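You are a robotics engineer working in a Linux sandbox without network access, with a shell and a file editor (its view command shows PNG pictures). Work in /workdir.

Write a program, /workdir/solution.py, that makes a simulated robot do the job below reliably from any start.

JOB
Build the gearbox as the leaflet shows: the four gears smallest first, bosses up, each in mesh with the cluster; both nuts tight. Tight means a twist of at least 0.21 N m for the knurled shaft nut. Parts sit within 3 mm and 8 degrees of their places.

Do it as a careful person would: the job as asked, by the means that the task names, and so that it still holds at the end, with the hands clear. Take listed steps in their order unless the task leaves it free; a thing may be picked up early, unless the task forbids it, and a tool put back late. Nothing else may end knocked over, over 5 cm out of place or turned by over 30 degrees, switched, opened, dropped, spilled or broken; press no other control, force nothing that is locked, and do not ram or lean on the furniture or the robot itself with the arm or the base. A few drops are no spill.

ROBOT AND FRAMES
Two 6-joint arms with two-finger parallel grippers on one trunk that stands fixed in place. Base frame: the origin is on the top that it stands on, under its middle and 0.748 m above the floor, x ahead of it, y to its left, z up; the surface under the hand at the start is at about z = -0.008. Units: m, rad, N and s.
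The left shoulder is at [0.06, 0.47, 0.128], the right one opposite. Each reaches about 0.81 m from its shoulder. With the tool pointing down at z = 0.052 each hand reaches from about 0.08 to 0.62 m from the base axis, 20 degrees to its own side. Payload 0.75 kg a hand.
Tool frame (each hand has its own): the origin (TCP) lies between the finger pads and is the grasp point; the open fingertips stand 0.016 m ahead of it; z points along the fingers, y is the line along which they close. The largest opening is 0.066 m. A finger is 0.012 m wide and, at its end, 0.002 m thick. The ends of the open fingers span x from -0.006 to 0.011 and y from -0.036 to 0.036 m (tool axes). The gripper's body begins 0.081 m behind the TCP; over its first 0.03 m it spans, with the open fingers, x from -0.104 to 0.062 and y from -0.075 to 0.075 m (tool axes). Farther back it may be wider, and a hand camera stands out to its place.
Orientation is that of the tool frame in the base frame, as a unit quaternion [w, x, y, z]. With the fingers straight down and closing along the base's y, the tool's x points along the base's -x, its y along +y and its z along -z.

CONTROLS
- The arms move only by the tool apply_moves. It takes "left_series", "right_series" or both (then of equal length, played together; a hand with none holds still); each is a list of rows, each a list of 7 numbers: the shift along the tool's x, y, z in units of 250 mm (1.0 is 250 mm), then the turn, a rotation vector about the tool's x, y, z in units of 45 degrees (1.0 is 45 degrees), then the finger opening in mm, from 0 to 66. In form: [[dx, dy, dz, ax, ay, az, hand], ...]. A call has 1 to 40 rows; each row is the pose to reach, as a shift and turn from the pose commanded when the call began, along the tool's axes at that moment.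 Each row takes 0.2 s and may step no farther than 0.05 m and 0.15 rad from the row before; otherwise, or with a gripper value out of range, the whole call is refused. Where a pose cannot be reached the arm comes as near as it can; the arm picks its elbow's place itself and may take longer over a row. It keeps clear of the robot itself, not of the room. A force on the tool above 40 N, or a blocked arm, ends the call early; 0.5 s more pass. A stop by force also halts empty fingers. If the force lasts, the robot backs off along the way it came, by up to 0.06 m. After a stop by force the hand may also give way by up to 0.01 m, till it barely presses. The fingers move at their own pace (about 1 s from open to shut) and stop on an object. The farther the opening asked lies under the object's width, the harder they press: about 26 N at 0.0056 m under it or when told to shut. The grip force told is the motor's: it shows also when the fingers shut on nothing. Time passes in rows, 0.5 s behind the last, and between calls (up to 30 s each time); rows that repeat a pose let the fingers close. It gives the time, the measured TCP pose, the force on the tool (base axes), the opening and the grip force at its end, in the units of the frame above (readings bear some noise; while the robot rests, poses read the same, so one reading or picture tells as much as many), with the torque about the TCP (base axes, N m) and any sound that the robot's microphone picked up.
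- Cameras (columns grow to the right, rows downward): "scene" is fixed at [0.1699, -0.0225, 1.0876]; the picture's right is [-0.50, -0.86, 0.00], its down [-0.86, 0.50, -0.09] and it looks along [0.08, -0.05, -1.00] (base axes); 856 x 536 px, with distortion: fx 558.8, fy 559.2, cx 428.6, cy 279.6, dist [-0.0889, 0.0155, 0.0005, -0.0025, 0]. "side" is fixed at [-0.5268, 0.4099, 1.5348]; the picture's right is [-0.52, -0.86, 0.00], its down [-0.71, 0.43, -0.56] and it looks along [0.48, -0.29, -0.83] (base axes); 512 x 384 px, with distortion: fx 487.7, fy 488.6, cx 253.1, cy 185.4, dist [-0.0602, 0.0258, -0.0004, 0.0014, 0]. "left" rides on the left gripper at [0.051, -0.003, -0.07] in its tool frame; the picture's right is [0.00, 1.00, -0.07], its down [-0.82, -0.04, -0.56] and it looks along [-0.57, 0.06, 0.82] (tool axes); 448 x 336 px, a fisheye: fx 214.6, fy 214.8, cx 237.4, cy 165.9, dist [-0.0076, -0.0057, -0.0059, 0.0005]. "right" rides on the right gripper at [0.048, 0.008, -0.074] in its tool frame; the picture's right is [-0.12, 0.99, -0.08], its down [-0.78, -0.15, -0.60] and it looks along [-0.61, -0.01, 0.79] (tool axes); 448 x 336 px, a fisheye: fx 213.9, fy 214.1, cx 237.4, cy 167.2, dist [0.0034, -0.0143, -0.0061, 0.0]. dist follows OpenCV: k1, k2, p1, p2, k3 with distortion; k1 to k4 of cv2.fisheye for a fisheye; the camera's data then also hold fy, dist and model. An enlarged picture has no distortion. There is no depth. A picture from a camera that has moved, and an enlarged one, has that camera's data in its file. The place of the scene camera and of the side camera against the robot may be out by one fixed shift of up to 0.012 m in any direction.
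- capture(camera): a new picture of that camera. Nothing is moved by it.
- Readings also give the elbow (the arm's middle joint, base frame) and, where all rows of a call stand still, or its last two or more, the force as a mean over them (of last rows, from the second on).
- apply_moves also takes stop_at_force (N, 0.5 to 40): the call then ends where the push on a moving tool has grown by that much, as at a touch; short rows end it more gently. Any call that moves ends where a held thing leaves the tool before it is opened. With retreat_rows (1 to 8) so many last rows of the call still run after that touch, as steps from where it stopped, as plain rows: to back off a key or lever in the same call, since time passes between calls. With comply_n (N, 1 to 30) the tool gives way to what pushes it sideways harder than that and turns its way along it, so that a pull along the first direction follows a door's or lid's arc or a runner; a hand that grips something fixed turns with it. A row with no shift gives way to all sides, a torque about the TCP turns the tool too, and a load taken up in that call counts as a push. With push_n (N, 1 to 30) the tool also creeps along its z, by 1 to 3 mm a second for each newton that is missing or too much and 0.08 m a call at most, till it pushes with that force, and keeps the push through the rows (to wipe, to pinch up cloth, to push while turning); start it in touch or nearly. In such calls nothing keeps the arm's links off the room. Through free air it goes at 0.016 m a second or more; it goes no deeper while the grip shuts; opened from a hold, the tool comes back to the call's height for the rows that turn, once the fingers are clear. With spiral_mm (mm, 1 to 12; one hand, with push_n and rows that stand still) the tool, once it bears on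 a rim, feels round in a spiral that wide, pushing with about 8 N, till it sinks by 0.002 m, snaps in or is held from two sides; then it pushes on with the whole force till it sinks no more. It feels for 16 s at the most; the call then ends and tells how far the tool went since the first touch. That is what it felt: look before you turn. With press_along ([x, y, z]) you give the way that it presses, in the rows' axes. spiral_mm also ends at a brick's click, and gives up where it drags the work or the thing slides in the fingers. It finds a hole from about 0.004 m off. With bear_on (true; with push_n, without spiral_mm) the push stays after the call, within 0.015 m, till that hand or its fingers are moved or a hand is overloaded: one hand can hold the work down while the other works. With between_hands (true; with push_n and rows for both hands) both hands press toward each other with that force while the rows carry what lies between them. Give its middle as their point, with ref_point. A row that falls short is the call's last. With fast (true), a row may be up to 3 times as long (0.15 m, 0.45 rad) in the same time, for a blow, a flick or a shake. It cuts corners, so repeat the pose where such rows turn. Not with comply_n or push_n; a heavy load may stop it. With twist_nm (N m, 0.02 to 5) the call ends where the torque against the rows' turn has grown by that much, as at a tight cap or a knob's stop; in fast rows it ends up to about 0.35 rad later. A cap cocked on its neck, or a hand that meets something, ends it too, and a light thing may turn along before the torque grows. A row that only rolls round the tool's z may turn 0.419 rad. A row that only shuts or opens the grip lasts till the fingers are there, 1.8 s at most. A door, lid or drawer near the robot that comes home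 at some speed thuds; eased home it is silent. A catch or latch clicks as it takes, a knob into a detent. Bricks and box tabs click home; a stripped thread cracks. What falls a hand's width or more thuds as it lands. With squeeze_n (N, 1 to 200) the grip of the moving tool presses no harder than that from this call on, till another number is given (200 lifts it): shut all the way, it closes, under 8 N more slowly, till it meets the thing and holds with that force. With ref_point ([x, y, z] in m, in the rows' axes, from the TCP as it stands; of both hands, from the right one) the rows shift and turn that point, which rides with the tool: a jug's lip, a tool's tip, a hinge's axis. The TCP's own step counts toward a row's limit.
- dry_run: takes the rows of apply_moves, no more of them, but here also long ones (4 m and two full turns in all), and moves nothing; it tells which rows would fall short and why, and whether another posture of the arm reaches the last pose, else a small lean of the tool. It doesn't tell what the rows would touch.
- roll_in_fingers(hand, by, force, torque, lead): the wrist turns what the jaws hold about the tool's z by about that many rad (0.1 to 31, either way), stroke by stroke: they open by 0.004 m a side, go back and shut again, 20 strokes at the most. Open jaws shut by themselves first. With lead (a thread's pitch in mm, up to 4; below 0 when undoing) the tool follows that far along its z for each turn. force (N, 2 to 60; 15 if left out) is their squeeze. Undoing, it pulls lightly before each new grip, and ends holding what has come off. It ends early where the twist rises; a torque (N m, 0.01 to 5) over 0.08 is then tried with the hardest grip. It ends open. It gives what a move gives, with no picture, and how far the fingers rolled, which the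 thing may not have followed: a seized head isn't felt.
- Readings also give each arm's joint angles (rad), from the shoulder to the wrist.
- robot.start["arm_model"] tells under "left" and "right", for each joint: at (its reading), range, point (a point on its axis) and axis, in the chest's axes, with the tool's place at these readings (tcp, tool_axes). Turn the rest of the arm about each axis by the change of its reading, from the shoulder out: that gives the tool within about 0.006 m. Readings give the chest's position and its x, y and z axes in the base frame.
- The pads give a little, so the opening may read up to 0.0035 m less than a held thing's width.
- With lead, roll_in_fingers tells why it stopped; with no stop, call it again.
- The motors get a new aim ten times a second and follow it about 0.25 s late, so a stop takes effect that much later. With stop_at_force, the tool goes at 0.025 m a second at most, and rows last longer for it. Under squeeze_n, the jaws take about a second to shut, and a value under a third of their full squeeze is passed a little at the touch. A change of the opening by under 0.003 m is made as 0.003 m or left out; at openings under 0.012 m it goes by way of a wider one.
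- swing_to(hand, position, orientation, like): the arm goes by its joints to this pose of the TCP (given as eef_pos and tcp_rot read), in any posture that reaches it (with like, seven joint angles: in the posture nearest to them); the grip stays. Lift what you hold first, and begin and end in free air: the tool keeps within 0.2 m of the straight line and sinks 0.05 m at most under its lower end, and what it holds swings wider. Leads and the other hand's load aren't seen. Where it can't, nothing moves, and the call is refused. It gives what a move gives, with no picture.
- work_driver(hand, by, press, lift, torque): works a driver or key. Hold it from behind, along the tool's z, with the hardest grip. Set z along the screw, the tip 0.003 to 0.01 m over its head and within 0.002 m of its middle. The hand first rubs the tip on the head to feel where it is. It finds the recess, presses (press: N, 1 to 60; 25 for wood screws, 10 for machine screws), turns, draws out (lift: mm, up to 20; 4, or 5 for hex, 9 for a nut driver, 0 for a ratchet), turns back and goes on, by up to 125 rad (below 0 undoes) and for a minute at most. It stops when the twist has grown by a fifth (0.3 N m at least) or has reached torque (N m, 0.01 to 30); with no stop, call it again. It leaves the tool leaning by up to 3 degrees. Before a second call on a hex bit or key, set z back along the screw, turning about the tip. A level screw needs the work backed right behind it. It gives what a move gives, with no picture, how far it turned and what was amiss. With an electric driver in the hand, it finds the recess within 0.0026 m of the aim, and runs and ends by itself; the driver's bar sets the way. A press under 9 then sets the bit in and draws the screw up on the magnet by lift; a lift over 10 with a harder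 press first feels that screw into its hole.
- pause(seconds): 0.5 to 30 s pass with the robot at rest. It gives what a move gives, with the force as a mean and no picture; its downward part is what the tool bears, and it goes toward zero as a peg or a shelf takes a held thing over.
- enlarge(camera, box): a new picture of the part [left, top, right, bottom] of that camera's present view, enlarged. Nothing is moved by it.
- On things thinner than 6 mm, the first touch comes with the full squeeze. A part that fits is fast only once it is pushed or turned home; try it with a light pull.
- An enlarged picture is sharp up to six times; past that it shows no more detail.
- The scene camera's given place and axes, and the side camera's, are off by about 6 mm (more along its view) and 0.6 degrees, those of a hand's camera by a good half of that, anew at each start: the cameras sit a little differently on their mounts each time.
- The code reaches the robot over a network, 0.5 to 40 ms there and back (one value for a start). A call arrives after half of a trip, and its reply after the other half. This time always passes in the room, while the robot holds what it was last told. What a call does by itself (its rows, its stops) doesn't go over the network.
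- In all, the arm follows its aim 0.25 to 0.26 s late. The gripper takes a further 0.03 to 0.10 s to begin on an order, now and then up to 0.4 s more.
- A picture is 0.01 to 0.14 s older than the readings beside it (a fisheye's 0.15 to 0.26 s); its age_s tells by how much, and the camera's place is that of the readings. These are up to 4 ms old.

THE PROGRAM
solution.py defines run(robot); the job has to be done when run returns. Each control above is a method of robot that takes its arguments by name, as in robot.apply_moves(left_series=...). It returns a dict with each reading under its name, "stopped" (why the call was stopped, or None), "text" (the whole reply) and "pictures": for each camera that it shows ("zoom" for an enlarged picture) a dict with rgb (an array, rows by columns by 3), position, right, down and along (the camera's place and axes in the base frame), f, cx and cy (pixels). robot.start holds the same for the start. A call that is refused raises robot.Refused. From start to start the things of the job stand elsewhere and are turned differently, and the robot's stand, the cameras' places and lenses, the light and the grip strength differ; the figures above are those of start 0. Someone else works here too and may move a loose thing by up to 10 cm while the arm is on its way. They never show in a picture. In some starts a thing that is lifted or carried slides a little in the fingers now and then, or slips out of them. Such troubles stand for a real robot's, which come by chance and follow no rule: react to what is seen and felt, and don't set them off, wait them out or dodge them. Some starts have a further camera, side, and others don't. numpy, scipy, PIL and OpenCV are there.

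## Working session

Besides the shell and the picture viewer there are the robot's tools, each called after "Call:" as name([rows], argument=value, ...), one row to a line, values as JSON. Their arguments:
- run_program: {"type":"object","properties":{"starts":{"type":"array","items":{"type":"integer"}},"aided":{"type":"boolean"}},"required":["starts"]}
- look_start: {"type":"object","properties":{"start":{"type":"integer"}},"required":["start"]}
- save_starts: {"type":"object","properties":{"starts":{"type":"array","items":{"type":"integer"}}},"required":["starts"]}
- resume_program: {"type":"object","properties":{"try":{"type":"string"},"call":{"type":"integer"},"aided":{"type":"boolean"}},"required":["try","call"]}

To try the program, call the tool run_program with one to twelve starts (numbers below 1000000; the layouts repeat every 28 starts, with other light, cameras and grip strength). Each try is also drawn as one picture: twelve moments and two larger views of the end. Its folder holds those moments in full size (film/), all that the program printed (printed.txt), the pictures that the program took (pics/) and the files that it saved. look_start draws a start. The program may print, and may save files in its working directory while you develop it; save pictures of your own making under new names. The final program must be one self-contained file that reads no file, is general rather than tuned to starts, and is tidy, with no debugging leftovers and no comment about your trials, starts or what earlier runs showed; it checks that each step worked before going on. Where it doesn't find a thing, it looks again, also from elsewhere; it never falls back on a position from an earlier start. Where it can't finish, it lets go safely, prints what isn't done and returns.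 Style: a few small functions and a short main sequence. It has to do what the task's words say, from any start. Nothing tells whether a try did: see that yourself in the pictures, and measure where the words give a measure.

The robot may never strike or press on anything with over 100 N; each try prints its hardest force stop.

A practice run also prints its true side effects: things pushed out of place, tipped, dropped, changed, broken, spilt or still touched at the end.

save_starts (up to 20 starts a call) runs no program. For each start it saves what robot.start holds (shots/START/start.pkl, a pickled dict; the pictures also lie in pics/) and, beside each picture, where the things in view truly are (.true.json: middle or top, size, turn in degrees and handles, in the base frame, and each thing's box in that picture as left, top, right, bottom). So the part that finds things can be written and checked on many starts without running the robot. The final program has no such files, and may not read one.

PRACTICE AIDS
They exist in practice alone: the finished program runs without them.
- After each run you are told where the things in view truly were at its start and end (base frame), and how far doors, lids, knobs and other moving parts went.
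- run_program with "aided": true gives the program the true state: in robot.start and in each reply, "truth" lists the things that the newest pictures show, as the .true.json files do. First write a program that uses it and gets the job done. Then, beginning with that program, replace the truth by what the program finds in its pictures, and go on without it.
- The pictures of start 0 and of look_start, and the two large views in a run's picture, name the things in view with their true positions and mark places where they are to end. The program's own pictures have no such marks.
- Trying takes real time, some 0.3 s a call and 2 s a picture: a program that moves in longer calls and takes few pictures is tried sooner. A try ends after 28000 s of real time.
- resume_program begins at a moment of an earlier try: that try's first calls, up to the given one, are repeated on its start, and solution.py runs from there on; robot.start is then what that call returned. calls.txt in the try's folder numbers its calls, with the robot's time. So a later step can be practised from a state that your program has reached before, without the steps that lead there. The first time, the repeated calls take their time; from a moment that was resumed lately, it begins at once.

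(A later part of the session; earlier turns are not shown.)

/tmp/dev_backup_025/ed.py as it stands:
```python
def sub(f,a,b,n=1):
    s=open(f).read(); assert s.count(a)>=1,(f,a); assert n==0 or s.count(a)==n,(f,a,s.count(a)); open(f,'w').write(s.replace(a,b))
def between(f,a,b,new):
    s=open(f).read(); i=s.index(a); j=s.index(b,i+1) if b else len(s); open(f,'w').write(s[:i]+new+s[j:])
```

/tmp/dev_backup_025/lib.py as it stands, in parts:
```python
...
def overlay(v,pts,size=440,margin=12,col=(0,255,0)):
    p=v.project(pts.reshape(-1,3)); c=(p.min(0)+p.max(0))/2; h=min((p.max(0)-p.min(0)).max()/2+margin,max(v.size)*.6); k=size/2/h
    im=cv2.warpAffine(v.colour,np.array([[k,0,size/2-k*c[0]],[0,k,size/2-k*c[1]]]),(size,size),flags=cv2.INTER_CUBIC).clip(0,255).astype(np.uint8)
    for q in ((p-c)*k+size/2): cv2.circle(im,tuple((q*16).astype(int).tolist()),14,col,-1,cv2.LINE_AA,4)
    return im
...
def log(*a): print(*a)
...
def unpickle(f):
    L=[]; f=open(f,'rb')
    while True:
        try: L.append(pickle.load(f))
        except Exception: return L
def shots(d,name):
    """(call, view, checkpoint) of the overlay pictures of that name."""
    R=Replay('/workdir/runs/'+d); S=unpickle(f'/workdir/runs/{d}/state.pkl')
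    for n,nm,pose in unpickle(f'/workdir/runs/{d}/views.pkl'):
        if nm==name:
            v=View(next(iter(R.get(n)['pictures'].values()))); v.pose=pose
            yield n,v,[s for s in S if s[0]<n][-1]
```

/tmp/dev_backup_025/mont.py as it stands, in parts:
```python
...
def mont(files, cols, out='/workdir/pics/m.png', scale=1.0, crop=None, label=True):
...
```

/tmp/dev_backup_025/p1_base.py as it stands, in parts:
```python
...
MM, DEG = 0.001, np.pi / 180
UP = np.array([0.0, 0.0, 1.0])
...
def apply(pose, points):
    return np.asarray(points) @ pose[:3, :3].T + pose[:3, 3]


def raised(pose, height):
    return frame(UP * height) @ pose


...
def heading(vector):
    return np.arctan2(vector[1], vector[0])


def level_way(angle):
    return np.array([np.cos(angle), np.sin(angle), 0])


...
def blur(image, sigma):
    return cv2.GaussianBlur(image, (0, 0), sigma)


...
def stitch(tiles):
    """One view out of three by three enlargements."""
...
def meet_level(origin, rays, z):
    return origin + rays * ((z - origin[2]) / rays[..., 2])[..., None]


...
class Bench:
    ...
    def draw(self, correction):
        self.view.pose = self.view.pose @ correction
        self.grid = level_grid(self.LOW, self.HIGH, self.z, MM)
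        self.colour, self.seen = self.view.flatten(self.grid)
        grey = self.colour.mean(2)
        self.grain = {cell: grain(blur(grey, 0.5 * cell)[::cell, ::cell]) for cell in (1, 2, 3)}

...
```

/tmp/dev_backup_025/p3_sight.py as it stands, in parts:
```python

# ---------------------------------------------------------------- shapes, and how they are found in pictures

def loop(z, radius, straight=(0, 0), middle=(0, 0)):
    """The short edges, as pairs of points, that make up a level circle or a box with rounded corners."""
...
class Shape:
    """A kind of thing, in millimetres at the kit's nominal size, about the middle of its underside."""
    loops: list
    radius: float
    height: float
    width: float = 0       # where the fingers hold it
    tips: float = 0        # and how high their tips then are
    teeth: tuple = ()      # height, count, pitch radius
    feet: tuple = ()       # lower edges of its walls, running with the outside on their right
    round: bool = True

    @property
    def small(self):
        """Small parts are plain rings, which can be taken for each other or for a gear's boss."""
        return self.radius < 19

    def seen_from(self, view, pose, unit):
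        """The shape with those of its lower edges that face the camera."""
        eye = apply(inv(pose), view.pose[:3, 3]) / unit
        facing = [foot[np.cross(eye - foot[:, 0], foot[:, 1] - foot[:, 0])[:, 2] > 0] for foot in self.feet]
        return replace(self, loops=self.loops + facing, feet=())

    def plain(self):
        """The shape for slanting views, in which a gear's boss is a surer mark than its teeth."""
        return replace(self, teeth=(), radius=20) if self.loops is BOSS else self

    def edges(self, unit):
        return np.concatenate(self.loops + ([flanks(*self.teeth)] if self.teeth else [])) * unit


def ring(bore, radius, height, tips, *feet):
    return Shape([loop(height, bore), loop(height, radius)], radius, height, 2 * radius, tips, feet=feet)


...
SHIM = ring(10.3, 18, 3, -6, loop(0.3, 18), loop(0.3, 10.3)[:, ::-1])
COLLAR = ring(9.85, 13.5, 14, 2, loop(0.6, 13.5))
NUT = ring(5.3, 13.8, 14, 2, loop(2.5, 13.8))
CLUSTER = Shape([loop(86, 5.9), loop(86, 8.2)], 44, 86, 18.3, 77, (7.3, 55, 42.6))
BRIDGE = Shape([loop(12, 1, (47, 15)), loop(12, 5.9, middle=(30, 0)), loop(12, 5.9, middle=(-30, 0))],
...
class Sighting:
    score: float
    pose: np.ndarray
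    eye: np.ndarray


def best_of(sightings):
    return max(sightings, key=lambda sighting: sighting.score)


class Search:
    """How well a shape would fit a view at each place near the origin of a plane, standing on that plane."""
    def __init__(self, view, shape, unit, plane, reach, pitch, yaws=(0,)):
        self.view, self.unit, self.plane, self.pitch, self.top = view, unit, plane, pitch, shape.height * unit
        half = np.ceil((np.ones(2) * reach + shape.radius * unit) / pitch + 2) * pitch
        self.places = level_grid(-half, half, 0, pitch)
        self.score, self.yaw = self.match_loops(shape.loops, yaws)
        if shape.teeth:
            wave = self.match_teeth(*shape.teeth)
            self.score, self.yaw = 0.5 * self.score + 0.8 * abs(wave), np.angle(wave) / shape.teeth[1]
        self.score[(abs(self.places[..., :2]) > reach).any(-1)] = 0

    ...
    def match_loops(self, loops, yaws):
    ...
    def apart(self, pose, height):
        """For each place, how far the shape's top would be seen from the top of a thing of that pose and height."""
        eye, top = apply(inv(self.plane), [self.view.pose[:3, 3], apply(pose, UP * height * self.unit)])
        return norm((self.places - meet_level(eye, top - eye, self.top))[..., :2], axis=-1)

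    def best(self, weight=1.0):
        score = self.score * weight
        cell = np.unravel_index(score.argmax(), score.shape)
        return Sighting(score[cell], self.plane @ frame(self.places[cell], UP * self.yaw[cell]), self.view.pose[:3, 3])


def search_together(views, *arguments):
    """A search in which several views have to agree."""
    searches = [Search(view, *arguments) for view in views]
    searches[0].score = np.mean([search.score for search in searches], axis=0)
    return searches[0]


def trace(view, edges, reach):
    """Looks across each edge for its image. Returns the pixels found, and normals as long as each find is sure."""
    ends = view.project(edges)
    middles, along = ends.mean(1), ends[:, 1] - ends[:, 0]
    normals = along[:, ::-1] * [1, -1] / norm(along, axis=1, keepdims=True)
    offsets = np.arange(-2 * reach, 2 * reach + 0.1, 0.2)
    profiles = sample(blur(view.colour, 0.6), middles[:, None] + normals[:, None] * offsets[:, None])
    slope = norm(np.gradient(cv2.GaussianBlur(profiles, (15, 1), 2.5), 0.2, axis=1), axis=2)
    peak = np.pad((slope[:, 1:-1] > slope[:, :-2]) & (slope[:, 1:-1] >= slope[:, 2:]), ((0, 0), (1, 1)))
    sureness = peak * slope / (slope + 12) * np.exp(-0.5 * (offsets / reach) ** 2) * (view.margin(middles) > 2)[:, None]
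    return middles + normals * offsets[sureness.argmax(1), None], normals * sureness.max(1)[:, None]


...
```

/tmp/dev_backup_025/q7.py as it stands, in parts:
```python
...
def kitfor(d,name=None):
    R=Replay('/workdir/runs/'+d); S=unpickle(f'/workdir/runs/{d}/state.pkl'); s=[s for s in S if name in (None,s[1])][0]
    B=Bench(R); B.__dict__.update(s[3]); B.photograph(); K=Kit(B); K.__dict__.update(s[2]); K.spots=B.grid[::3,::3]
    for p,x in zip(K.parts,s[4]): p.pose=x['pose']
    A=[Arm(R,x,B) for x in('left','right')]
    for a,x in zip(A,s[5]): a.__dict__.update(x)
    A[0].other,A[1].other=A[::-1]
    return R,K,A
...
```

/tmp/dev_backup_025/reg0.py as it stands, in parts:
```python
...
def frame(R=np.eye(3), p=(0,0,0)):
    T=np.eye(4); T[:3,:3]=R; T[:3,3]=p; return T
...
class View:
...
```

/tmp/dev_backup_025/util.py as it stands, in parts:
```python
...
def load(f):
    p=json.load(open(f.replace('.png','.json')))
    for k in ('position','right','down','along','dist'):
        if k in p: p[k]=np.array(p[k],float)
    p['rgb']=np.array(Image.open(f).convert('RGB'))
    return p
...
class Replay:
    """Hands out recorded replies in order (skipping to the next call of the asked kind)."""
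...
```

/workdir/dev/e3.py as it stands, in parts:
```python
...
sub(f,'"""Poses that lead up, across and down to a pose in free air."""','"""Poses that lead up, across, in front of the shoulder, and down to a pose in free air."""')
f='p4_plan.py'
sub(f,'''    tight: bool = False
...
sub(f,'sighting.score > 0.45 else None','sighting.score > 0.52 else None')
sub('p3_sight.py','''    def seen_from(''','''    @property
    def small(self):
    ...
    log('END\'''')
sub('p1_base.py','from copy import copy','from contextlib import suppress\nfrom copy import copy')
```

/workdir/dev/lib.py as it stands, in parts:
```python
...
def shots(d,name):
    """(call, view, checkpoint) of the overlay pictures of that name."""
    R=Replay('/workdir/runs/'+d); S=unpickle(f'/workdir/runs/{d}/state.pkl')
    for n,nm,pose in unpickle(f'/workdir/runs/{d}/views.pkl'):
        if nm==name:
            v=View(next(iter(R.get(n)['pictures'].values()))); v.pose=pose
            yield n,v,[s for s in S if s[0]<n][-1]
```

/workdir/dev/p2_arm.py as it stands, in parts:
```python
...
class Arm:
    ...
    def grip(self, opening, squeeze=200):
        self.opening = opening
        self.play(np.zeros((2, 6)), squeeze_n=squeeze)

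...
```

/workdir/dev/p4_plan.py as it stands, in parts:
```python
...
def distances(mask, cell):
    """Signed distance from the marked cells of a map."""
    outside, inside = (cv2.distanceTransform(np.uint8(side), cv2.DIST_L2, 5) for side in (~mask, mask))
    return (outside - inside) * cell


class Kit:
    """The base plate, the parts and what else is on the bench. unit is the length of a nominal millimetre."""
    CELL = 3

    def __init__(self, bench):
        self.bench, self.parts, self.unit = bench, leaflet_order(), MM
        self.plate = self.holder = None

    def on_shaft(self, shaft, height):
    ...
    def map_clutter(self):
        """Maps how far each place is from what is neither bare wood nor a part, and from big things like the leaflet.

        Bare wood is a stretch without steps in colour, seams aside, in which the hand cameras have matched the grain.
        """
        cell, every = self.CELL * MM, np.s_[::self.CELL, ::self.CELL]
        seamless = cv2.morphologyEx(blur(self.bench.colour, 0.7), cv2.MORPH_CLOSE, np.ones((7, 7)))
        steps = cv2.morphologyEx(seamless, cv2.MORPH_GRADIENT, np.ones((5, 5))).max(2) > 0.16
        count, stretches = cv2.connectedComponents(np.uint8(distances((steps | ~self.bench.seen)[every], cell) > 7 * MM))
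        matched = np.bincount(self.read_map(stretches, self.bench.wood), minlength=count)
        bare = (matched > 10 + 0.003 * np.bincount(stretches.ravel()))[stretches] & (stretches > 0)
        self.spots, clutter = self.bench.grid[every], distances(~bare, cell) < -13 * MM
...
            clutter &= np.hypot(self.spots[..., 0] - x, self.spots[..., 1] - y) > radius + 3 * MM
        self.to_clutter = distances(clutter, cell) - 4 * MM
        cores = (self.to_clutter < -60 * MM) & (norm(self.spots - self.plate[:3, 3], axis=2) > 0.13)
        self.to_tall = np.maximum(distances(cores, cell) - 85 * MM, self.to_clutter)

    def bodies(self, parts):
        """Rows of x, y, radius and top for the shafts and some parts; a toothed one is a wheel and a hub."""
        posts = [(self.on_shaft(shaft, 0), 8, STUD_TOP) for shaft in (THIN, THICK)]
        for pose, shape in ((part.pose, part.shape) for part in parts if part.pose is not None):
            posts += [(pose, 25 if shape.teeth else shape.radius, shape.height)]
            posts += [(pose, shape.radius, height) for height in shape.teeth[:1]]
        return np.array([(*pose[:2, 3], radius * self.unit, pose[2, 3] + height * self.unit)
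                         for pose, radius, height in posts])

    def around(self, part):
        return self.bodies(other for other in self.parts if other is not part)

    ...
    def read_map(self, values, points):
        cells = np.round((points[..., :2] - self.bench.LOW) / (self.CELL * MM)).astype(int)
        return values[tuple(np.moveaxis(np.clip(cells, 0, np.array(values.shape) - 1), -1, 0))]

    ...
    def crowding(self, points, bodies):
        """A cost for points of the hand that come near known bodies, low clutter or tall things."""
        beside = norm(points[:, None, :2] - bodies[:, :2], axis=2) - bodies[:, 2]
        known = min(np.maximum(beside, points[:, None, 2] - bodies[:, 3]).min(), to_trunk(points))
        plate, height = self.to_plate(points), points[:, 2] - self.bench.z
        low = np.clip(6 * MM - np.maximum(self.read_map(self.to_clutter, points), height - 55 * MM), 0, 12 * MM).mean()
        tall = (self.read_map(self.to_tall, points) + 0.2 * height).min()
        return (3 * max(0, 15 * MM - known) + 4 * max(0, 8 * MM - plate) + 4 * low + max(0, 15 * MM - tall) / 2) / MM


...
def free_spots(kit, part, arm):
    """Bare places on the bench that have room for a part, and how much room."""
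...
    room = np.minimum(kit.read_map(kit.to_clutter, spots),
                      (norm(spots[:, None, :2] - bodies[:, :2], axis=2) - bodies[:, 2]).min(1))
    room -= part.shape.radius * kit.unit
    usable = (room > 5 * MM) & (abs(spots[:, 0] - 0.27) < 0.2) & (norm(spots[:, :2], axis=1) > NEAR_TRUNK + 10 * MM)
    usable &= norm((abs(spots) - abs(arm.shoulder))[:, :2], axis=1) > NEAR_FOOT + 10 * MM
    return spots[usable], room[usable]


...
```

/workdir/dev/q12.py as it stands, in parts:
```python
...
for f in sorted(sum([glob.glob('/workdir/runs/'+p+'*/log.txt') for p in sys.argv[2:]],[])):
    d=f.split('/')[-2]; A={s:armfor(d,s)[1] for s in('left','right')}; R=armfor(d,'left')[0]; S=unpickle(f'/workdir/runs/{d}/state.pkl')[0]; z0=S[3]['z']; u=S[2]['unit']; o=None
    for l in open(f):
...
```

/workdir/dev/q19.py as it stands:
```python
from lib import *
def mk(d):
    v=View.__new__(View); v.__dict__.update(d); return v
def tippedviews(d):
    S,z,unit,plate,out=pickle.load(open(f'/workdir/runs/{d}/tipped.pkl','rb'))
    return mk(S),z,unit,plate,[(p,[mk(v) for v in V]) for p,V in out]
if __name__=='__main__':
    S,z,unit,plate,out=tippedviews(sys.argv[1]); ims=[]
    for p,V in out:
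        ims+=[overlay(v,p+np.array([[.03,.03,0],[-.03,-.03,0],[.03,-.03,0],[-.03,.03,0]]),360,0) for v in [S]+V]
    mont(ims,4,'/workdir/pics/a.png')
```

View /workdir/pics/a.png

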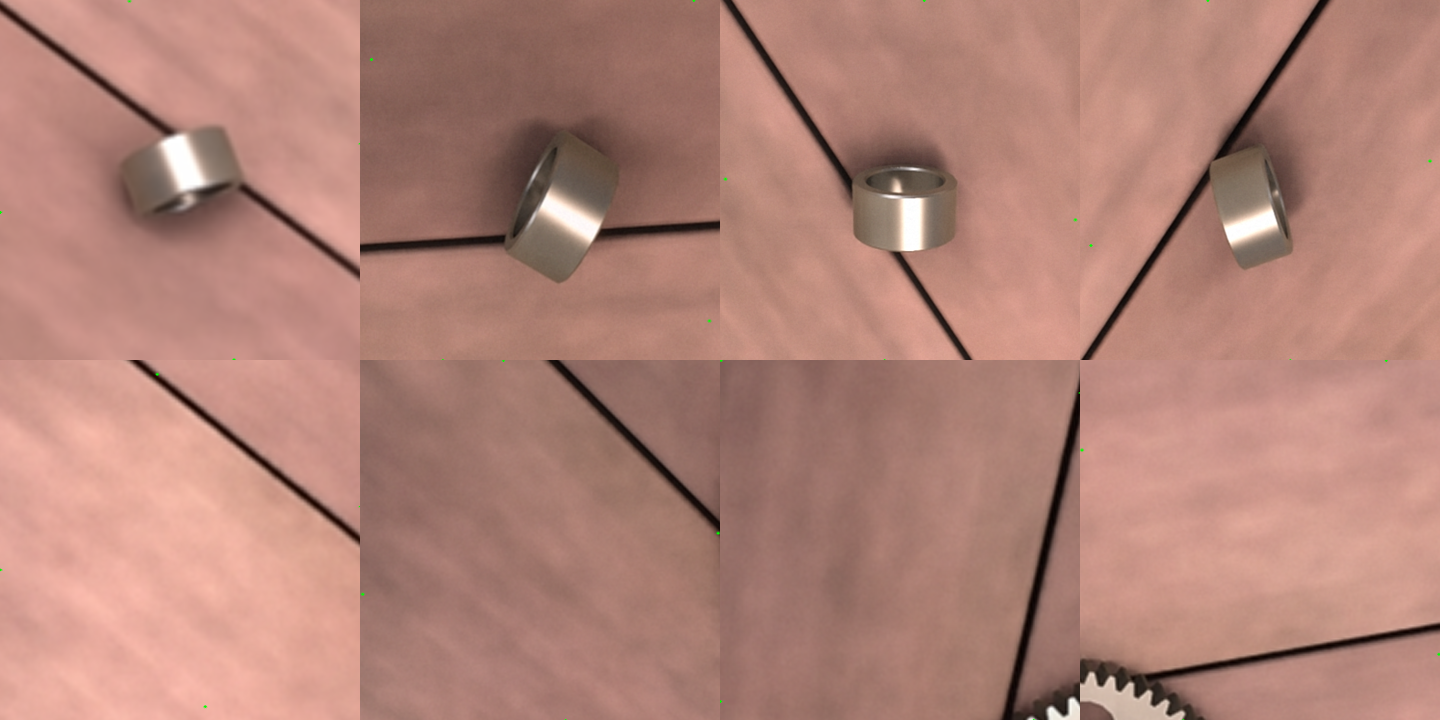

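```bash
cd /workdir/dev
python - <<'E'
from ed import *
sub('p3_sight.py','''    round: bool = True
''','''    round: bool = True
    drums: tuple = ()      # bottom, top and radius of each step, for a part that can fall over
    slant: float = 0       # by how much it has fallen over,
    upright: object = None  # and its shape when it stands
''')
sub('p3_sight.py','''    def edges(self, unit):''','''    def fallen(self, slant):
        """The shape as it is seen from above when it has fallen towards +x, about the place under its grip."""
        turn, edges = frame(turn=(0, slant, 0)) @ frame(-UP * (self.tips + 5)), []
        for bottom, top, radius in self.drums:
            for z, outward in ((bottom, -1), (top, 1)):
                rim = loop(z, radius)
                edges.append(rim[(outward * np.cos(slant) > 0.1) | (rim[:, 0, 0] * np.sin(slant) < -0.3 * radius)])
            wall = [[(0, y, z), (0, y, z + 1)] for y in (-radius, radius) for z in np.arange(bottom, top - 0.9)]
            edges += [wall] * (slant < np.pi)
        rims = apply(turn, np.concatenate([loop(z, radius)[:, 0] for *ends, radius in self.drums for z in ends]))
        edges, height = apply(turn, np.concatenate(edges)) - UP * rims[:, 2].min(), np.ptp(rims[:, 2])
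        edges[..., 2] = np.round(edges[..., 2].mean(1, keepdims=True) / height * 12) * height / 12
        return Shape([edges], norm(rims[:, :2], axis=1).max(), height, self.width, min(height / 4, 5),
                     round=slant == np.pi, slant=slant, upright=self)

    def edges(self, unit):''')
sub('p3_sight.py','''def ring(bore, radius, height, tips, *feet):
    return Shape([loop(height, bore), loop(height, radius)], radius, height, 2 * radius, tips, feet=feet)''','''def ring(bore, radius, height, tips, *feet, drums=()):
    return Shape([loop(height, bore), loop(height, radius)], radius, height, 2 * radius, tips, feet=feet, drums=drums)''')
sub('p3_sight.py','loop(0.6, 13.5))','loop(0.6, 13.5), drums=[(0, 14, 13.5)])')
sub('p3_sight.py','loop(2.5, 13.8))','loop(2.5, 13.8), drums=[(0, 2.5, 10), (2.5, 14, 13.8)])')
E
cat > q20.py <<'E'
from q19 import *
C=[]
for d,sh in (('029_start44',(COLLAR,NUT)),('030_start46',(COLLAR,NUT))):
    S,z,unit,plate,out=tippedviews(d); C+=[(p,V,z,unit,s) for (p,V),s in zip(out,sh)]
def exviews(d,n0):
    R=Replay('/workdir/runs/'+d); S=unpickle(f'/workdir/runs/{d}/state.pkl')[0]; V=[]
    ns=[l[0] for l in R.L if l[1]=='enlarge' and l[0]<=n0][-3:]
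    for n,(_,nm,pose) in zip(ns,[x for x in unpickle(f'/workdir/runs/{d}/views.pkl') if x[0]==n0]):
        v=View(next(iter(R.get(n)['pictures'].values()))); v.pose=pose; V.append(v)
    return V,S[3]['z'],S[2]['unit']
for d,n,p in (('025_start51',605,(.454,-.181,0)),('025_start45',515,(.331,-.19,0)),('025_start51',614,(.31,-.231,0)),('025_start51',624,(.402,.537,0))):
    C.append((np.array(p),*exviews(d,n),NUT))
ims=[]
for p,V,z,unit,s in C:
    t=time.time(); F=[]
    for sl in (45,68,90,135,180):
        f=s.fallen(sl*DEG); F.append((search_together(V,f,unit,frame([*p[:2],z]),14*MM,0.9*MM,[0] if f.round else np.arange(0,360,7.5)*DEG).best(),f))
    up=search_together(V,s,unit,frame([*p[:2],z]),14*MM,0.9*MM).best()
    b,f=max(F,key=lambda x:x[0].score); print([f'{x.score:.2f}@{heading(x.pose[:3,0])/DEG:.0f}' for x,_ in F],f'up {up.score:.2f}',b.pose[:3,3]*1e3,f'{time.time()-t:.1f}s')
    ims+=[overlay(v,apply(b.pose,f.edges(unit)).mean(1),250,25) for v in V]
mont(ims,6,'/workdir/pics/a.png')
E
python q20.py
```

```text
['0.34@52', '0.27@38', '0.46@-142', '0.34@-128', '0.34@0'] up 0.30 [ 279.   -289.      1.57] 5.0s
['0.37@-150', '0.26@112', '0.38@158', '0.29@-75', '0.29@0'] up 0.26 [308.9  185.2    1.57] 5.6s
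['0.37@172', '0.30@172', '0.36@52', '0.37@-8', '0.34@0'] up 0.27 [ 221.1  -274.1    -3.88] 4.9s
['0.10@23', '0.11@172', '0.15@172', '0.08@-15', '0.05@0'] up 0.04 [ 95.5  149.5   -3.88] 5.6s
['0.48@165', '0.41@-158', '0.39@-165', '0.42@23', '0.42@0'] up 0.43 [ 459.4  -179.2    -3.21] 6.0s
['0.58@-173', '0.40@172', '0.23@120', '0.52@-22', '0.57@0'] up 0.77 [ 332.8  -189.1     0.76] 6.0s
['0.37@-150', '0.25@165', '0.32@180', '0.37@7', '0.38@0'] up 0.29 [ 310.   -231.     -3.21] 6.2s
['0.32@52', '0.33@7', '0.36@-150', '0.38@45', '0.31@0'] up 0.25 [399.3  536.1   -3.21] 6.1s
```

View /workdir/pics/a.png

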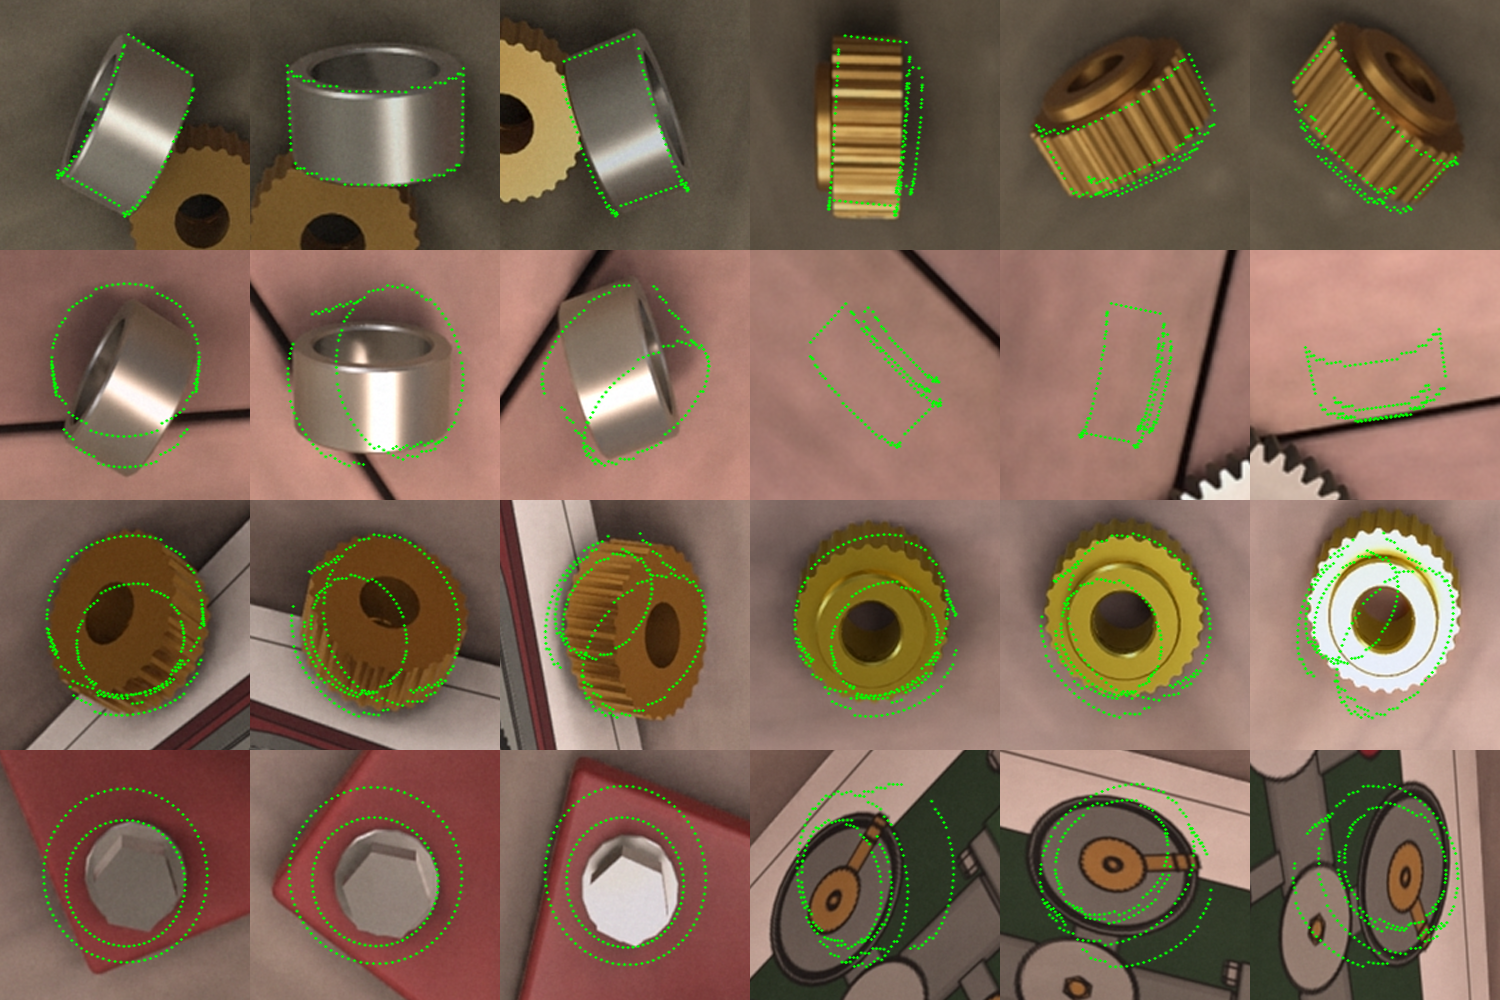

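```bash
cd /workdir/dev; cp v3/p3_sight.py p3_sight.py; python - <<'E'
from ed import *
sub('p3_sight.py','''    round: bool = True
''','''    round: bool = True
    drums: tuple = ()      # for a part that can fall over: bottom, top, bore and radius of each step
    slant: float = 0       # by how much it has fallen over
''')
sub('p3_sight.py','''def ring(bore, radius, height, tips, *feet):
    return Shape([loop(height, bore), loop(height, radius)], radius, height, 2 * radius, tips, feet=feet)''','''class Fallen(Shape):
    """A part that has fallen over towards +x, about the place of its support that lies under its grip."""

    def __init__(self, upright, slant):
        self.rims = np.concatenate([loop(z, radius) for drum in upright.drums for z in drum[:2] for radius in drum[2:]])
        self.upright, self.fall = upright, frame(turn=(0, slant, 0)) @ frame(-UP * (upright.tips + 5))
        points = apply(self.fall, self.rims[:, 0])
        self.fall = raised(self.fall, -points[:, 2].min())
        super().__init__([], norm(points[:, :2], axis=1).max(), np.ptp(points[:, 2]), upright.width,
                         apply(self.fall, UP * (upright.tips + 5))[2] - 5, round=slant == np.pi, slant=slant)

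    def seen_from(self, view, pose, unit):
        """Its outline, cast along the line of sight on the level of its middle."""
        sight = apply(inv(pose), view.pose[:3, 3]) / unit - UP * self.height / 2
        towards, drums = sight @ self.fall[:3, :3] / norm(sight), self.upright.drums
        side = level_way(heading(towards) + np.pi / 2)
        walls = [side * flank + np.outer([z, z + 1], UP) for bottom, top, _, radius in drums
                 for flank in (-radius, radius) for z in np.arange(bottom, top - 0.9)]
        edges = np.concatenate([self.rims, walls])
        rays = edges[:, :1] + np.outer(np.arange(1, self.upright.height, 1), towards)
        off_axis, z = norm(rays[..., :2], axis=2), rays[..., 2]
        hidden = np.any([(bottom < z) & (z < top) & (off_axis < radius - 0.1) for bottom, top, _, radius in drums], (0, 2))
        return replace(self.upright, loops=[meet_level(apply(self.fall, edges[~hidden]), sight, self.height / 2)],
                       radius=self.radius, height=self.height, teeth=(), round=self.round)


def ring(bore, radius, height, tips, *feet, drums=()):
    return Shape([loop(height, bore), loop(height, radius)], radius, height, 2 * radius, tips, feet=feet, drums=drums)''')
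sub('p3_sight.py','loop(0.6, 13.5))','loop(0.6, 13.5), drums=[(0, 14, 9.85, 13.5)])')
sub('p3_sight.py','loop(2.5, 13.8))','loop(2.5, 13.8), drums=[(0, 2.5, 5.3, 10), (2.5, 14, 5.3, 13.8)])')
sub('p1_base.py','return origin + rays * ((z - origin[2]) / rays[..., 2])[..., None]','return origin + rays * ((z - origin[..., 2]) / rays[..., 2])[..., None]')
s=open('q20.py').read()
s=s[:s.index('ims=[]')]+'''ims=[]
for p,V,z,unit,s in C:
    t=time.time(); F=[]; o=[]
    for sl in range(0,181,15):
        f=Fallen(s,sl*DEG); G=[]
        for yaw in np.linspace(0,2*np.pi,int(40*np.sin(sl*DEG))+1,endpoint=False):
            plane=frame([*p[:2],z],UP*yaw); S=[Search(v,f.seen_from(v,plane,unit),unit,plane,14*MM,float(sys.argv[1])*MM) for v in V]
            S[0].score=np.mean([x.score for x in S],0); G.append(S[0].best())
        F.append((best_of(G),f))
        if sl==90: o=np.array([g.score for g in G]); o=o[(o.argmax()+np.arange(17,24))%len(o)].max()
    b,f=max(F,key=lambda x:x[0].score); print(*[f'{x.score*100:.0f}' for x,_ in F],f'rev {o:.2f}',b.pose[:3,3]*1e3,f'{time.time()-t:.1f}s')
    ims+=[overlay(v,apply(b.pose,f.seen_from(v,b.pose,unit).edges(unit)).mean(1),250,25) for v in V]
mont(ims,6,'/workdir/pics/a.png')
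'''
open('q20.py','w').write(s)
E
python q20.py 0.6; python q20.py 0.9
```

```text
26 25 27 22 19 29 40 26 19 22 26 26 26 rev 0.37 [ 279.   -289.      1.57] 6.5s
27 27 26 24 22 27 43 28 23 24 25 27 25 rev 0.33 [306.62 185.22   1.57] 5.3s
27 26 28 24 22 28 34 28 21 24 28 26 27 rev 0.33 [ 222.25 -273.68   -3.88] 6.8s
3 7 7 7 9 9 8 7 8 5 7 7 3 rev 0.08 [ 98.04 151.89  -3.88] 5.5s
31 36 41 52 60 42 29 30 35 38 31 28 26 rev 0.18 [ 458.31 -178.57   -3.21] 6.5s
67 65 54 46 36 27 21 23 34 41 47 57 63 rev 0.17 [ 331.6  -190.6     0.76] 6.0s
25 27 25 26 22 22 22 20 27 29 29 32 30 rev 0.16 [ 312.16 -230.96   -3.21] 6.1s
24 27 29 26 29 34 28 29 29 28 29 29 25 rev 0.25 [395.4  535.2   -3.21] 5.4s
31 30 31 27 23 32 38 29 23 26 31 31 31 rev 0.34 [ 279.   -289.      1.57] 3.9s
31 30 28 29 23 34 44 31 23 26 26 27 25 rev 0.39 [306.14 185.69   1.57] 3.3s
31 30 33 27 23 31 33 30 24 28 33 30 31 rev 0.32 [ 222.38 -273.02   -3.88] 4.2s
4 7 7 8 10 10 10 9 9 6 7 8 4 rev 0.10 [ 97.69 152.13  -3.88] 3.4s
39 48 51 59 63 49 34 33 42 46 39 35 33 rev 0.22 [ 458.1  -178.94   -3.21] 4.0s
75 72 62 54 42 31 23 25 36 45 52 59 61 rev 0.19 [ 331.9  -190.9     0.76] 3.8s
29 31 28 29 26 25 24 21 30 33 35 37 36 rev 0.17 [ 312.   -231.22   -3.21] 4.0s
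23 28 30 28 30 35 27 29 33 32 34 32 27 rev 0.26 [394.8  535.2   -3.21] 3.4s
```

View /workdir/pics/a.png

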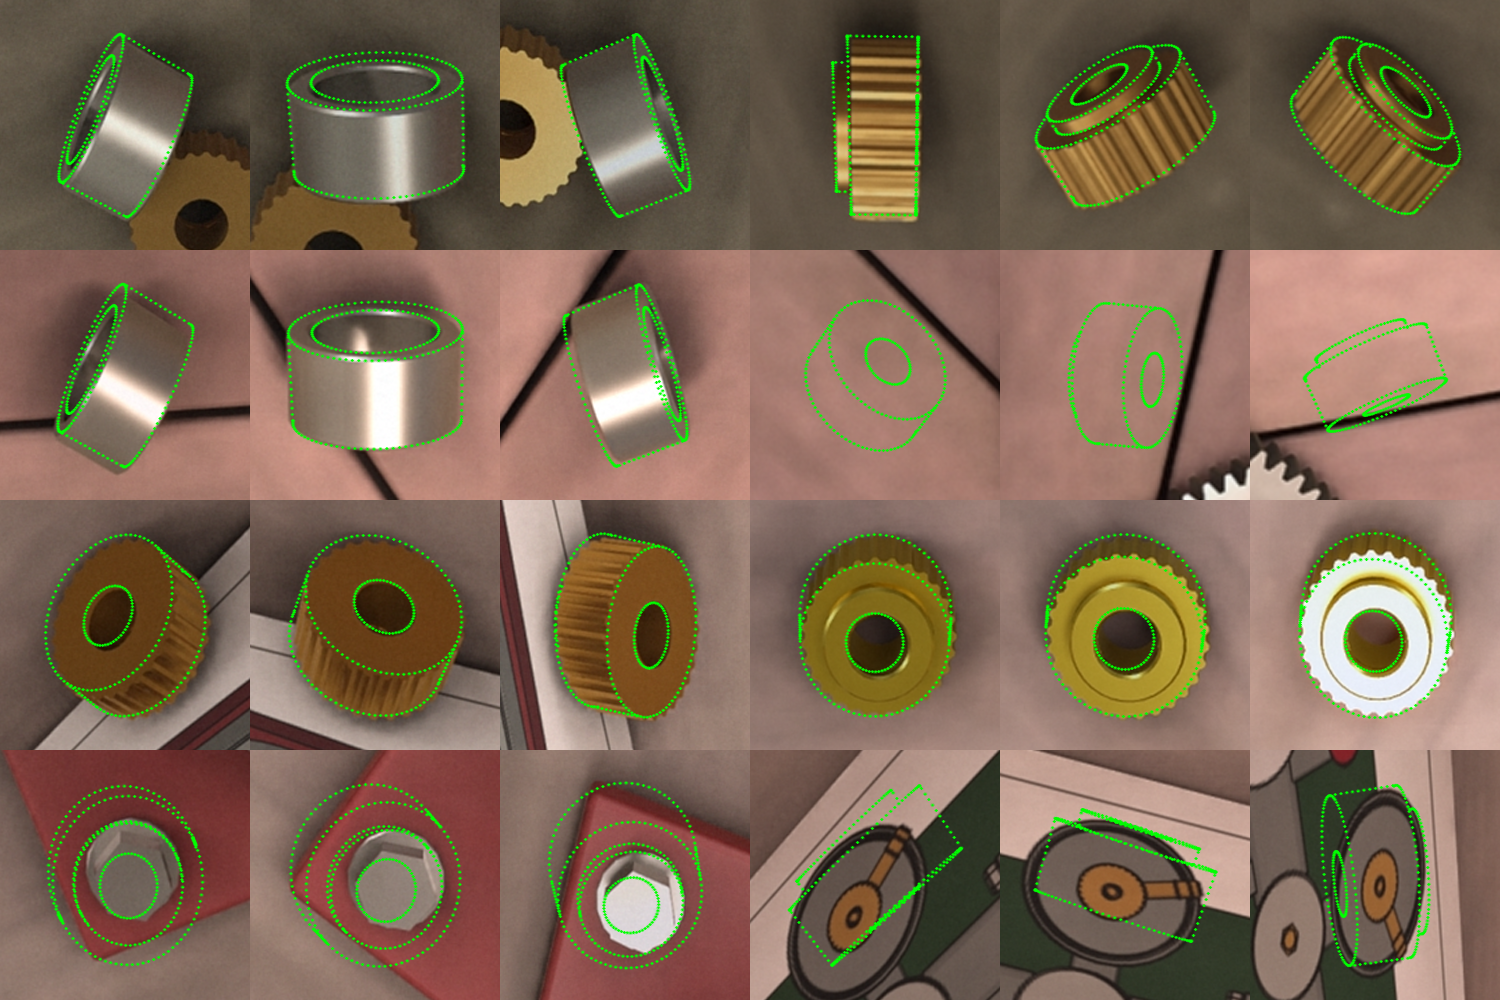

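```bash
cd /workdir/dev; python - <<'E'
import json,glob
for s in range(28):
    seen=set()
    for f in glob.glob(f'/workdir/shots/{s}/pics/*.true.json'):
        T=json.load(open(f)); T=T if isinstance(T,list) else T.get('things',T)
        for t in T:
            if t.get('tilt') : seen.add((t['name'],t['tilt']))
    if seen: print(s,seen)
from ed import *
sub('p3_sight.py','''        return replace(self.upright, loops=[meet_level(apply(self.fall, edges[~hidden]), sight, self.height / 2)],
                       radius=self.radius, height=self.height, teeth=(), round=self.round)''','''        along = edges[:, 1] - edges[:, 0]
        hidden |= abs(along @ towards) > 0.8 * norm(along, axis=1)
        outline = meet_level(apply(self.fall, edges[~hidden]), sight, self.height / 2).round(3)
        return Shape([outline], self.radius, self.height, round=self.round)''')
E
python q20.py 0.5; python q20.py 0.7; cat > q21.py <<'E'
from q19 import *
import glob
o=[]
for d in sorted(glob.glob('../runs/02[345]*')):
    d=d.split('/')[-1]
    try:
        for n,v,s in shots(d,'inspect'):
            if 'nut' not in s[1]: continue
            unit,z=s[2]['unit'],s[3]['z']; c=meet_level(v.pose[:3,3],v.pose[:3,:3]@np.r_[(v.size/2-v.centre)/v.focal,1],z+7*unit)
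            b=Search(v,NUT,unit,frame([*c[:2],z]),15*MM,.4*MM).best()
            o.append(f'{d[-3:]}:{b.score:.2f}/'+'/'.join(f'{Search(v,Shape([loop(14,r)],14,14),unit,b.pose,1*MM,.4*MM).best().score:.2f}' for r in (9.3,10)))
    except Exception as e: print(d,e)
print(*o)
E
python q21.py | grep -v ^pics
```

```text
6 {('white plug', 90)}
9 {('white plug', 90)}
20 {('silver pilot jet', 1)}
24 {('white plug', 90)}
23 24 23 21 22 38 49 36 22 22 23 24 23 rev 0.48 [ 279.39 -288.68    1.57] 4.9s
25 25 24 25 24 38 47 31 26 25 24 26 24 rev 0.35 [306.3  185.21   1.57] 5.2s
23 24 25 23 22 31 43 29 20 23 25 24 24 rev 0.43 [ 222.62 -273.55   -3.88] 5.0s
2 7 6 9 12 8 9 8 11 8 6 6 3 rev 0.09 [ 97.78 151.64  -3.88] 5.1s
25 30 34 46 55 37 30 30 32 33 25 24 22 rev 0.24 [ 458.42 -178.22   -3.21] 5.4s
62 59 49 42 34 29 24 23 32 40 45 55 62 rev 0.23 [ 332.   -191.      0.76] 5.2s
22 24 24 24 23 24 25 23 24 26 27 30 29 rev 0.17 [ 311.8  -230.97   -3.21] 5.5s
23 27 30 27 35 44 34 37 29 28 29 28 25 rev 0.34 [395.18 535.58  -3.21] 5.3s
27 27 27 25 26 43 50 40 25 25 27 27 27 rev 0.47 [ 279.   -289.      1.57] 3.1s
27 28 25 25 23 41 51 34 26 27 25 27 25 rev 0.42 [306.55 185.34   1.57] 3.4s
27 28 29 26 24 34 43 32 24 26 29 27 27 rev 0.43 [ 222.29 -273.46   -3.88] 3.1s
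3 7 7 11 14 11 11 10 11 8 7 7 3 rev 0.11 [100.03 171.19  -3.88] 3.2s
31 39 44 54 62 44 35 36 38 40 32 29 27 rev 0.29 [ 458.35 -178.35   -3.21] 3.6s
71 68 58 50 39 32 28 25 35 43 49 58 63 rev 0.27 [ 331.7  -190.7     0.76] 3.5s
26 28 26 26 25 27 28 24 27 30 32 34 33 rev 0.18 [ 311.56 -231.17   -3.21] 3.5s
23 28 30 29 36 45 36 36 31 31 30 31 26 rev 0.35 [395.33 535.25  -3.21] 3.7s
t34:0.64/0.03/0.04 t34:0.64/0.04/0.04 t36:0.62/0.04/0.04 t36:0.70/0.00/0.02 t37:0.64/0.04/0.07 t37:0.63/0.05/0.06 t40:0.61/0.06/0.04 t40:0.63/0.02/0.03 t43:0.64/0.02/0.03 t43:0.61/0.02/0.03 t49:0.65/0.00/0.00 t49:0.70/0.04/0.02 t49:0.71/0.03/0.02 t49:0.62/0.06/0.09 t49:0.63/0.06/0.07 t50:0.62/0.04/0.03 t50:0.64/0.02/0.03 t52:0.69/0.00/0.00 t52:0.67/0.06/0.05 t52:0.60/0.04/0.06 t38:0.64/0.02/0.04 t38:0.66/0.02/0.03 t38:0.63/0.08/0.09 t41:0.62/0.01/0.00 t41:0.61/0.03/0.03 t41:0.62/0.01/0.00 t61:0.65/0.04/0.04 t61:0.63/0.02/0.02 t85:0.70/0.07/0.07 t85:0.68/0.03/0.03 t85:0.71/0.09/0.11 t91:0.69/0.00/0.00 t91:0.59/0.03/0.02 t91:0.61/0.06/0.08 103:0.62/0.06/0.09 103:0.05/0.02/0.03 103:0.69/0.04/0.02 103:0.68/0.09/0.09 t39:0.60/0.18/0.17 t39:0.65/0.12/0.12 t39:0.62/0.08/0.09 t42:0.61/0.05/0.04 t42:0.69/0.00/0.00 t42:0.59/0.04/0.03 t42:0.69/0.00/0.00 t44:0.58/0.02/0.02 t44:0.65/0.03/0.03 t44:0.69/0.01/0.01 t45:0.66/0.01/0.02 t45:0.66/0.04/0.03 t45:0.61/0.64/0.67 t46:0.64/0.00/0.00 t46:0.53/0.31/0.26 t46:0.66/0.08/0.09 t48:0.61/0.07/0.12 t51:0.58/0.04/0.04 t51:0.62/0.02/0.02
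```

```bash
cd /workdir/dev; python - <<'E'
from ed import *
f='p3_sight.py'
sub(f,'''    def seen_from(self, view, pose, unit):
        """The shape with''','''    def standing(self):
        return self

    def seen_from(self, view, pose, unit):
        """The shape with''')
between(f,'class Fallen','def ring(','''class Fallen(Shape):
    """A part that has fallen over towards +x, about the place of its support that lies under its grip."""

    def __init__(self, upright, slant):
        self.rims = np.concatenate([loop(z, radius) for drum in upright.drums for z in drum[:2] for radius in drum[2:]])
        fall = frame(turn=(0, slant, 0)) @ frame(-UP * (upright.tips + 5))
        points = apply(fall, self.rims[:, 0])
        low, high = points.min(0), points.max(0)
        self.upright, self.fall, self.middle = upright, raised(fall, -low[2]), (low + high) * [0.5, 0, 0]
        super().__init__([], abs(points[:, :2]).max(), high[2] - low[2], upright.width, min(-low[2] - 5, 7),
                         round=slant == np.pi, slant=slant)

    def standing(self):
        return self.upright

    def seen_from(self, view, pose, unit):
        """Its outline, cast along the line of sight on the level of its middle."""
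        sight = apply(inv(pose), view.pose[:3, 3]) / unit - UP * self.height / 2 - self.middle
        towards, drums = sight @ self.fall[:3, :3] / norm(sight), self.upright.drums
        side = level_way(heading(towards) + np.pi / 2)
        walls = [side * flank + np.outer([z, z + 1], UP) for bottom, top, _, radius in drums
                 for flank in (-radius, radius) for z in np.arange(bottom, top - 0.9)]
        edges = np.concatenate([self.rims, walls])
        along, rays = edges[:, 1] - edges[:, 0], edges[:, :1] + np.outer(np.arange(1, self.upright.height), towards)
        hidden, off_axis = abs(along @ towards) > 0.8 * norm(along, axis=1), norm(rays[..., :2], axis=2)
        for bottom, top, _, radius in drums:
            hidden |= ((bottom < rays[..., 2]) & (rays[..., 2] < top) & (off_axis < radius - 0.1)).any(1)
        eye = apply(inv(pose), view.pose[:3, 3]) / unit
        outline = meet_level(eye, apply(self.fall, edges[~hidden]) - eye, self.height / 2)
        return Shape([outline.round(3)], self.radius, self.height, round=self.round)


''')
sub(f,'''        sight = apply(inv(pose), view.pose[:3, 3]) / unit - UP * self.height / 2 - self.middle
''','''        eye = apply(inv(pose), view.pose[:3, 3]) / unit
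        sight = eye - self.middle - UP * self.height / 2
''')
sub(f,'''.any(1)
        eye = apply(inv(pose), view.pose[:3, 3]) / unit
''','''.any(1)
''')
sub('p1_base.py','(z - origin[..., 2])','(z - origin[2])')
sub(f,'''    eye: np.ndarray

''','''    eye: np.ndarray
    shape: Shape

''')
sub(f,'''        self.view, self.unit, self.plane, self.pitch, self.top = view, unit, plane, pitch, shape.height * unit
''','''        self.view, self.shape, self.unit, self.plane, self.pitch = view, shape, unit, plane, pitch
''')
sub(f,'self.match_loops(shape.loops, yaws)','self.match_loops(shape.loops or shape.seen_from(view, plane, unit).loops, yaws)')
sub(f,'meet_level(eye, top - eye, self.top)','meet_level(eye, top - eye, self.shape.height * self.unit)')
sub(f,'''        return Sighting(score[cell], self.plane @ frame(self.places[cell], UP * self.yaw[cell]), self.view.pose[:3, 3])''',
'''        pose = self.plane @ frame(self.places[cell], UP * self.yaw[cell])
        return Sighting(score[cell], pose, self.view.pose[:3, 3], self.shape)''')
sub(f,'''def trace(view''','''def ring_shows(view, unit, pose, radius):
    """How clearly a circle shows about the origin of a pose."""
    return Search(view, Shape([loop(0, radius)], radius + 1, 0), unit, pose, 2 * MM, 0.5 * MM).best().score


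def trace(view''')
sub(f,'44, 86, 18.3, 77, (7.3, 55, 42.6))','''44, 86, 18.3, 77, (7.3, 55, 42.6),
                drums=[(0, 7.3, 5.9, 43), (72, 86, 5.9, 8.75)])''')

f='p4_plan.py'
sub(f,'''        self.plate = self.holder = None
''','''        self.plate, self.holder, self.first_colour = None, None, bench.colour
''')
sub(f,'''        self.spots, clutter = self.bench.grid[every], distances(~bare, cell) < -13 * MM
        for x, y, radius, _ in self.bodies(self.parts):
            clutter &= np.hypot(self.spots[..., 0] - x, self.spots[..., 1] - y) > radius + 3 * MM
        self.to_clutter = distances(clutter, cell) - 4 * MM
''','''        self.spots, self.steps = self.bench.grid[every], steps[every]
        clutter = (distances(~bare, cell) < -13 * MM) & (beside(self.spots, self.bodies(self.parts)).min(-1) > 3 * MM)
        self.to_clutter = distances(clutter, cell) - 4 * MM
''')
sub(f,'''class Kit:''','''def beside(points, bodies):
    """The level distance from each point to each body."""
    return norm(points[..., None, :2] - bodies[:, :2], axis=-1) - bodies[:, 2]


class Kit:''')
sub(f,'''        beside = norm(points[:, None, :2] - bodies[:, :2], axis=2) - bodies[:, 2]
        known = min(np.maximum(beside, points''','''        known = min(np.maximum(beside(points, bodies), points''')
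sub(f,'''    spots, bodies = kit.spots[::7, ::7].reshape(-1, 3), kit.around(part)
    room = np.minimum(kit.read_map(kit.to_clutter, spots),
                      (norm(spots[:, None, :2] - bodies[:, :2], axis=2) - bodies[:, 2]).min(1))
''','''    spots = kit.spots[::7, ::7].reshape(-1, 3)
    room = np.minimum(kit.read_map(kit.to_clutter, spots), beside(spots, kit.around(part)).min(1))
''')
sub(f,'''    def bodies(self, parts):''','''    def newcomers(self, shape):
        """Places at which something unknown has turned up since the first picture, the clearest first."""
        change = blur(self.bench.colour - self.first_colour, 1)[::self.CELL, ::self.CELL]
        changed = norm(change - np.median(change, (0, 1)), axis=2) > 0.2
        unknown = self.steps & (beside(self.spots, self.bodies(self.parts)).min(-1) > 12 * MM)
        novelty = blur(np.float32(changed & unknown), 0.6 * shape.radius / self.CELL)
        for _ in range(4):
            cell = np.unravel_index(novelty.argmax(), novelty.shape)
            log('  newcomer', f'{novelty[cell]:.2f}', self.spots[cell] * 1e3)  #D
            if novelty[cell] > 0.15:
                yield self.spots[cell]
            novelty *= norm(self.spots - self.spots[cell], axis=2) > 2 * shape.radius * MM

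    def bodies(self, parts):''')
E
cat q9.py; cat > q22.py <<'E'
from q19 import *
from q7 import kitfor
np.set_printoptions(precision=0)
ims=[]
def show(K,sh):
    list(K.newcomers(sh))
    change = blur(K.bench.colour - K.first_colour, 1)[::3, ::3]; ch = norm(change - np.median(change, (0, 1)), axis=2) > 0.2
    im=np.clip(np.exp(K.bench.colour)-12,0,255).astype(np.uint8)[::3,::3].copy(); im[ch]=(0,0,255); im[ch&K.steps]=(0,255,0);  im[ch&K.steps&(beside(K.spots, K.bodies(K.parts)).min(-1) > 12 * MM)]=(255,0,0)
    ims.append(cv2.resize(im[25:225,40:470],None,fx=1.7,fy=1.7))
for d,b,lost in (('029_start44','025_start44',(1,9,10)),('030_start46','025_start46',(1,9,10))):
    R,K,A=kitfor(b); S=tippedviews(d)[0]; K.bench.view=S; K.bench.draw(np.eye(4))
    for i in lost: K.parts[i].pose=None
    K.map_clutter(); show(K,NUT)
for d,n,name in (('025_start51',596,'second nut'),('025_start45',506,'second nut')):
    R,K,A=kitfor(d,name); ns=[l[0] for l in R.L if l[1]=='enlarge' and l[2]['camera']=='scene' and l[0]<=n][-9:]
    K.bench.view=stitch([View(R.get(i)['pictures']['zoom']) for i in ns]); K.bench.draw(K.bench.correction); K.parts[10].pose=None; K.map_clutter(); show(K,NUT)
mont(ims,2,'/workdir/pics/a.png')
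E
python q22.py
```

```text
from q7 import *
def mapat(d,call):
    R,K,A=kitfor(d); R.i=call; K.bench.photograph(); return R,K,A
if __name__=='__main__':
    ims=[]
    for d,c in zip(sys.argv[1::2],sys.argv[2::2]):
        R,K,A=mapat(d,int(c)); ims.append(cv2.resize(showmap(K.bench),None,fx=.7,fy=.7,interpolation=cv2.INTER_AREA)[:500])
    Image.fromarray(np.vstack(ims)).save('/workdir/pics/a.png')
  newcomer 0.74 [ 87. 259.   2.]
  newcomer 0.66 [ 297. -287.    2.]
  newcomer 0.63 [309. 187.   2.]
  newcomer 0.60 [114. 232.   2.]
  newcomer 0.62 [ 204. -161.   -4.]
  newcomer 0.62 [ 225. -275.   -4.]
  newcomer 0.61 [ 138. -146.   -4.]
  newcomer 0.54 [ 273. -695.   -4.]
  newcomer 0.78 [ 459. -170.   -3.]
  newcomer 0.72 [183. 646.  -3.]
  newcomer 0.70 [213. 640.  -3.]
  newcomer 0.51 [150. 637.  -3.]
  newcomer 0.76 [ 336. -191.    1.]
  newcomer 0.47 [249. 250.   1.]
  newcomer 0.41 [249. 301.   1.]
  newcomer 0.26 [ 48. 580.   1.]
```

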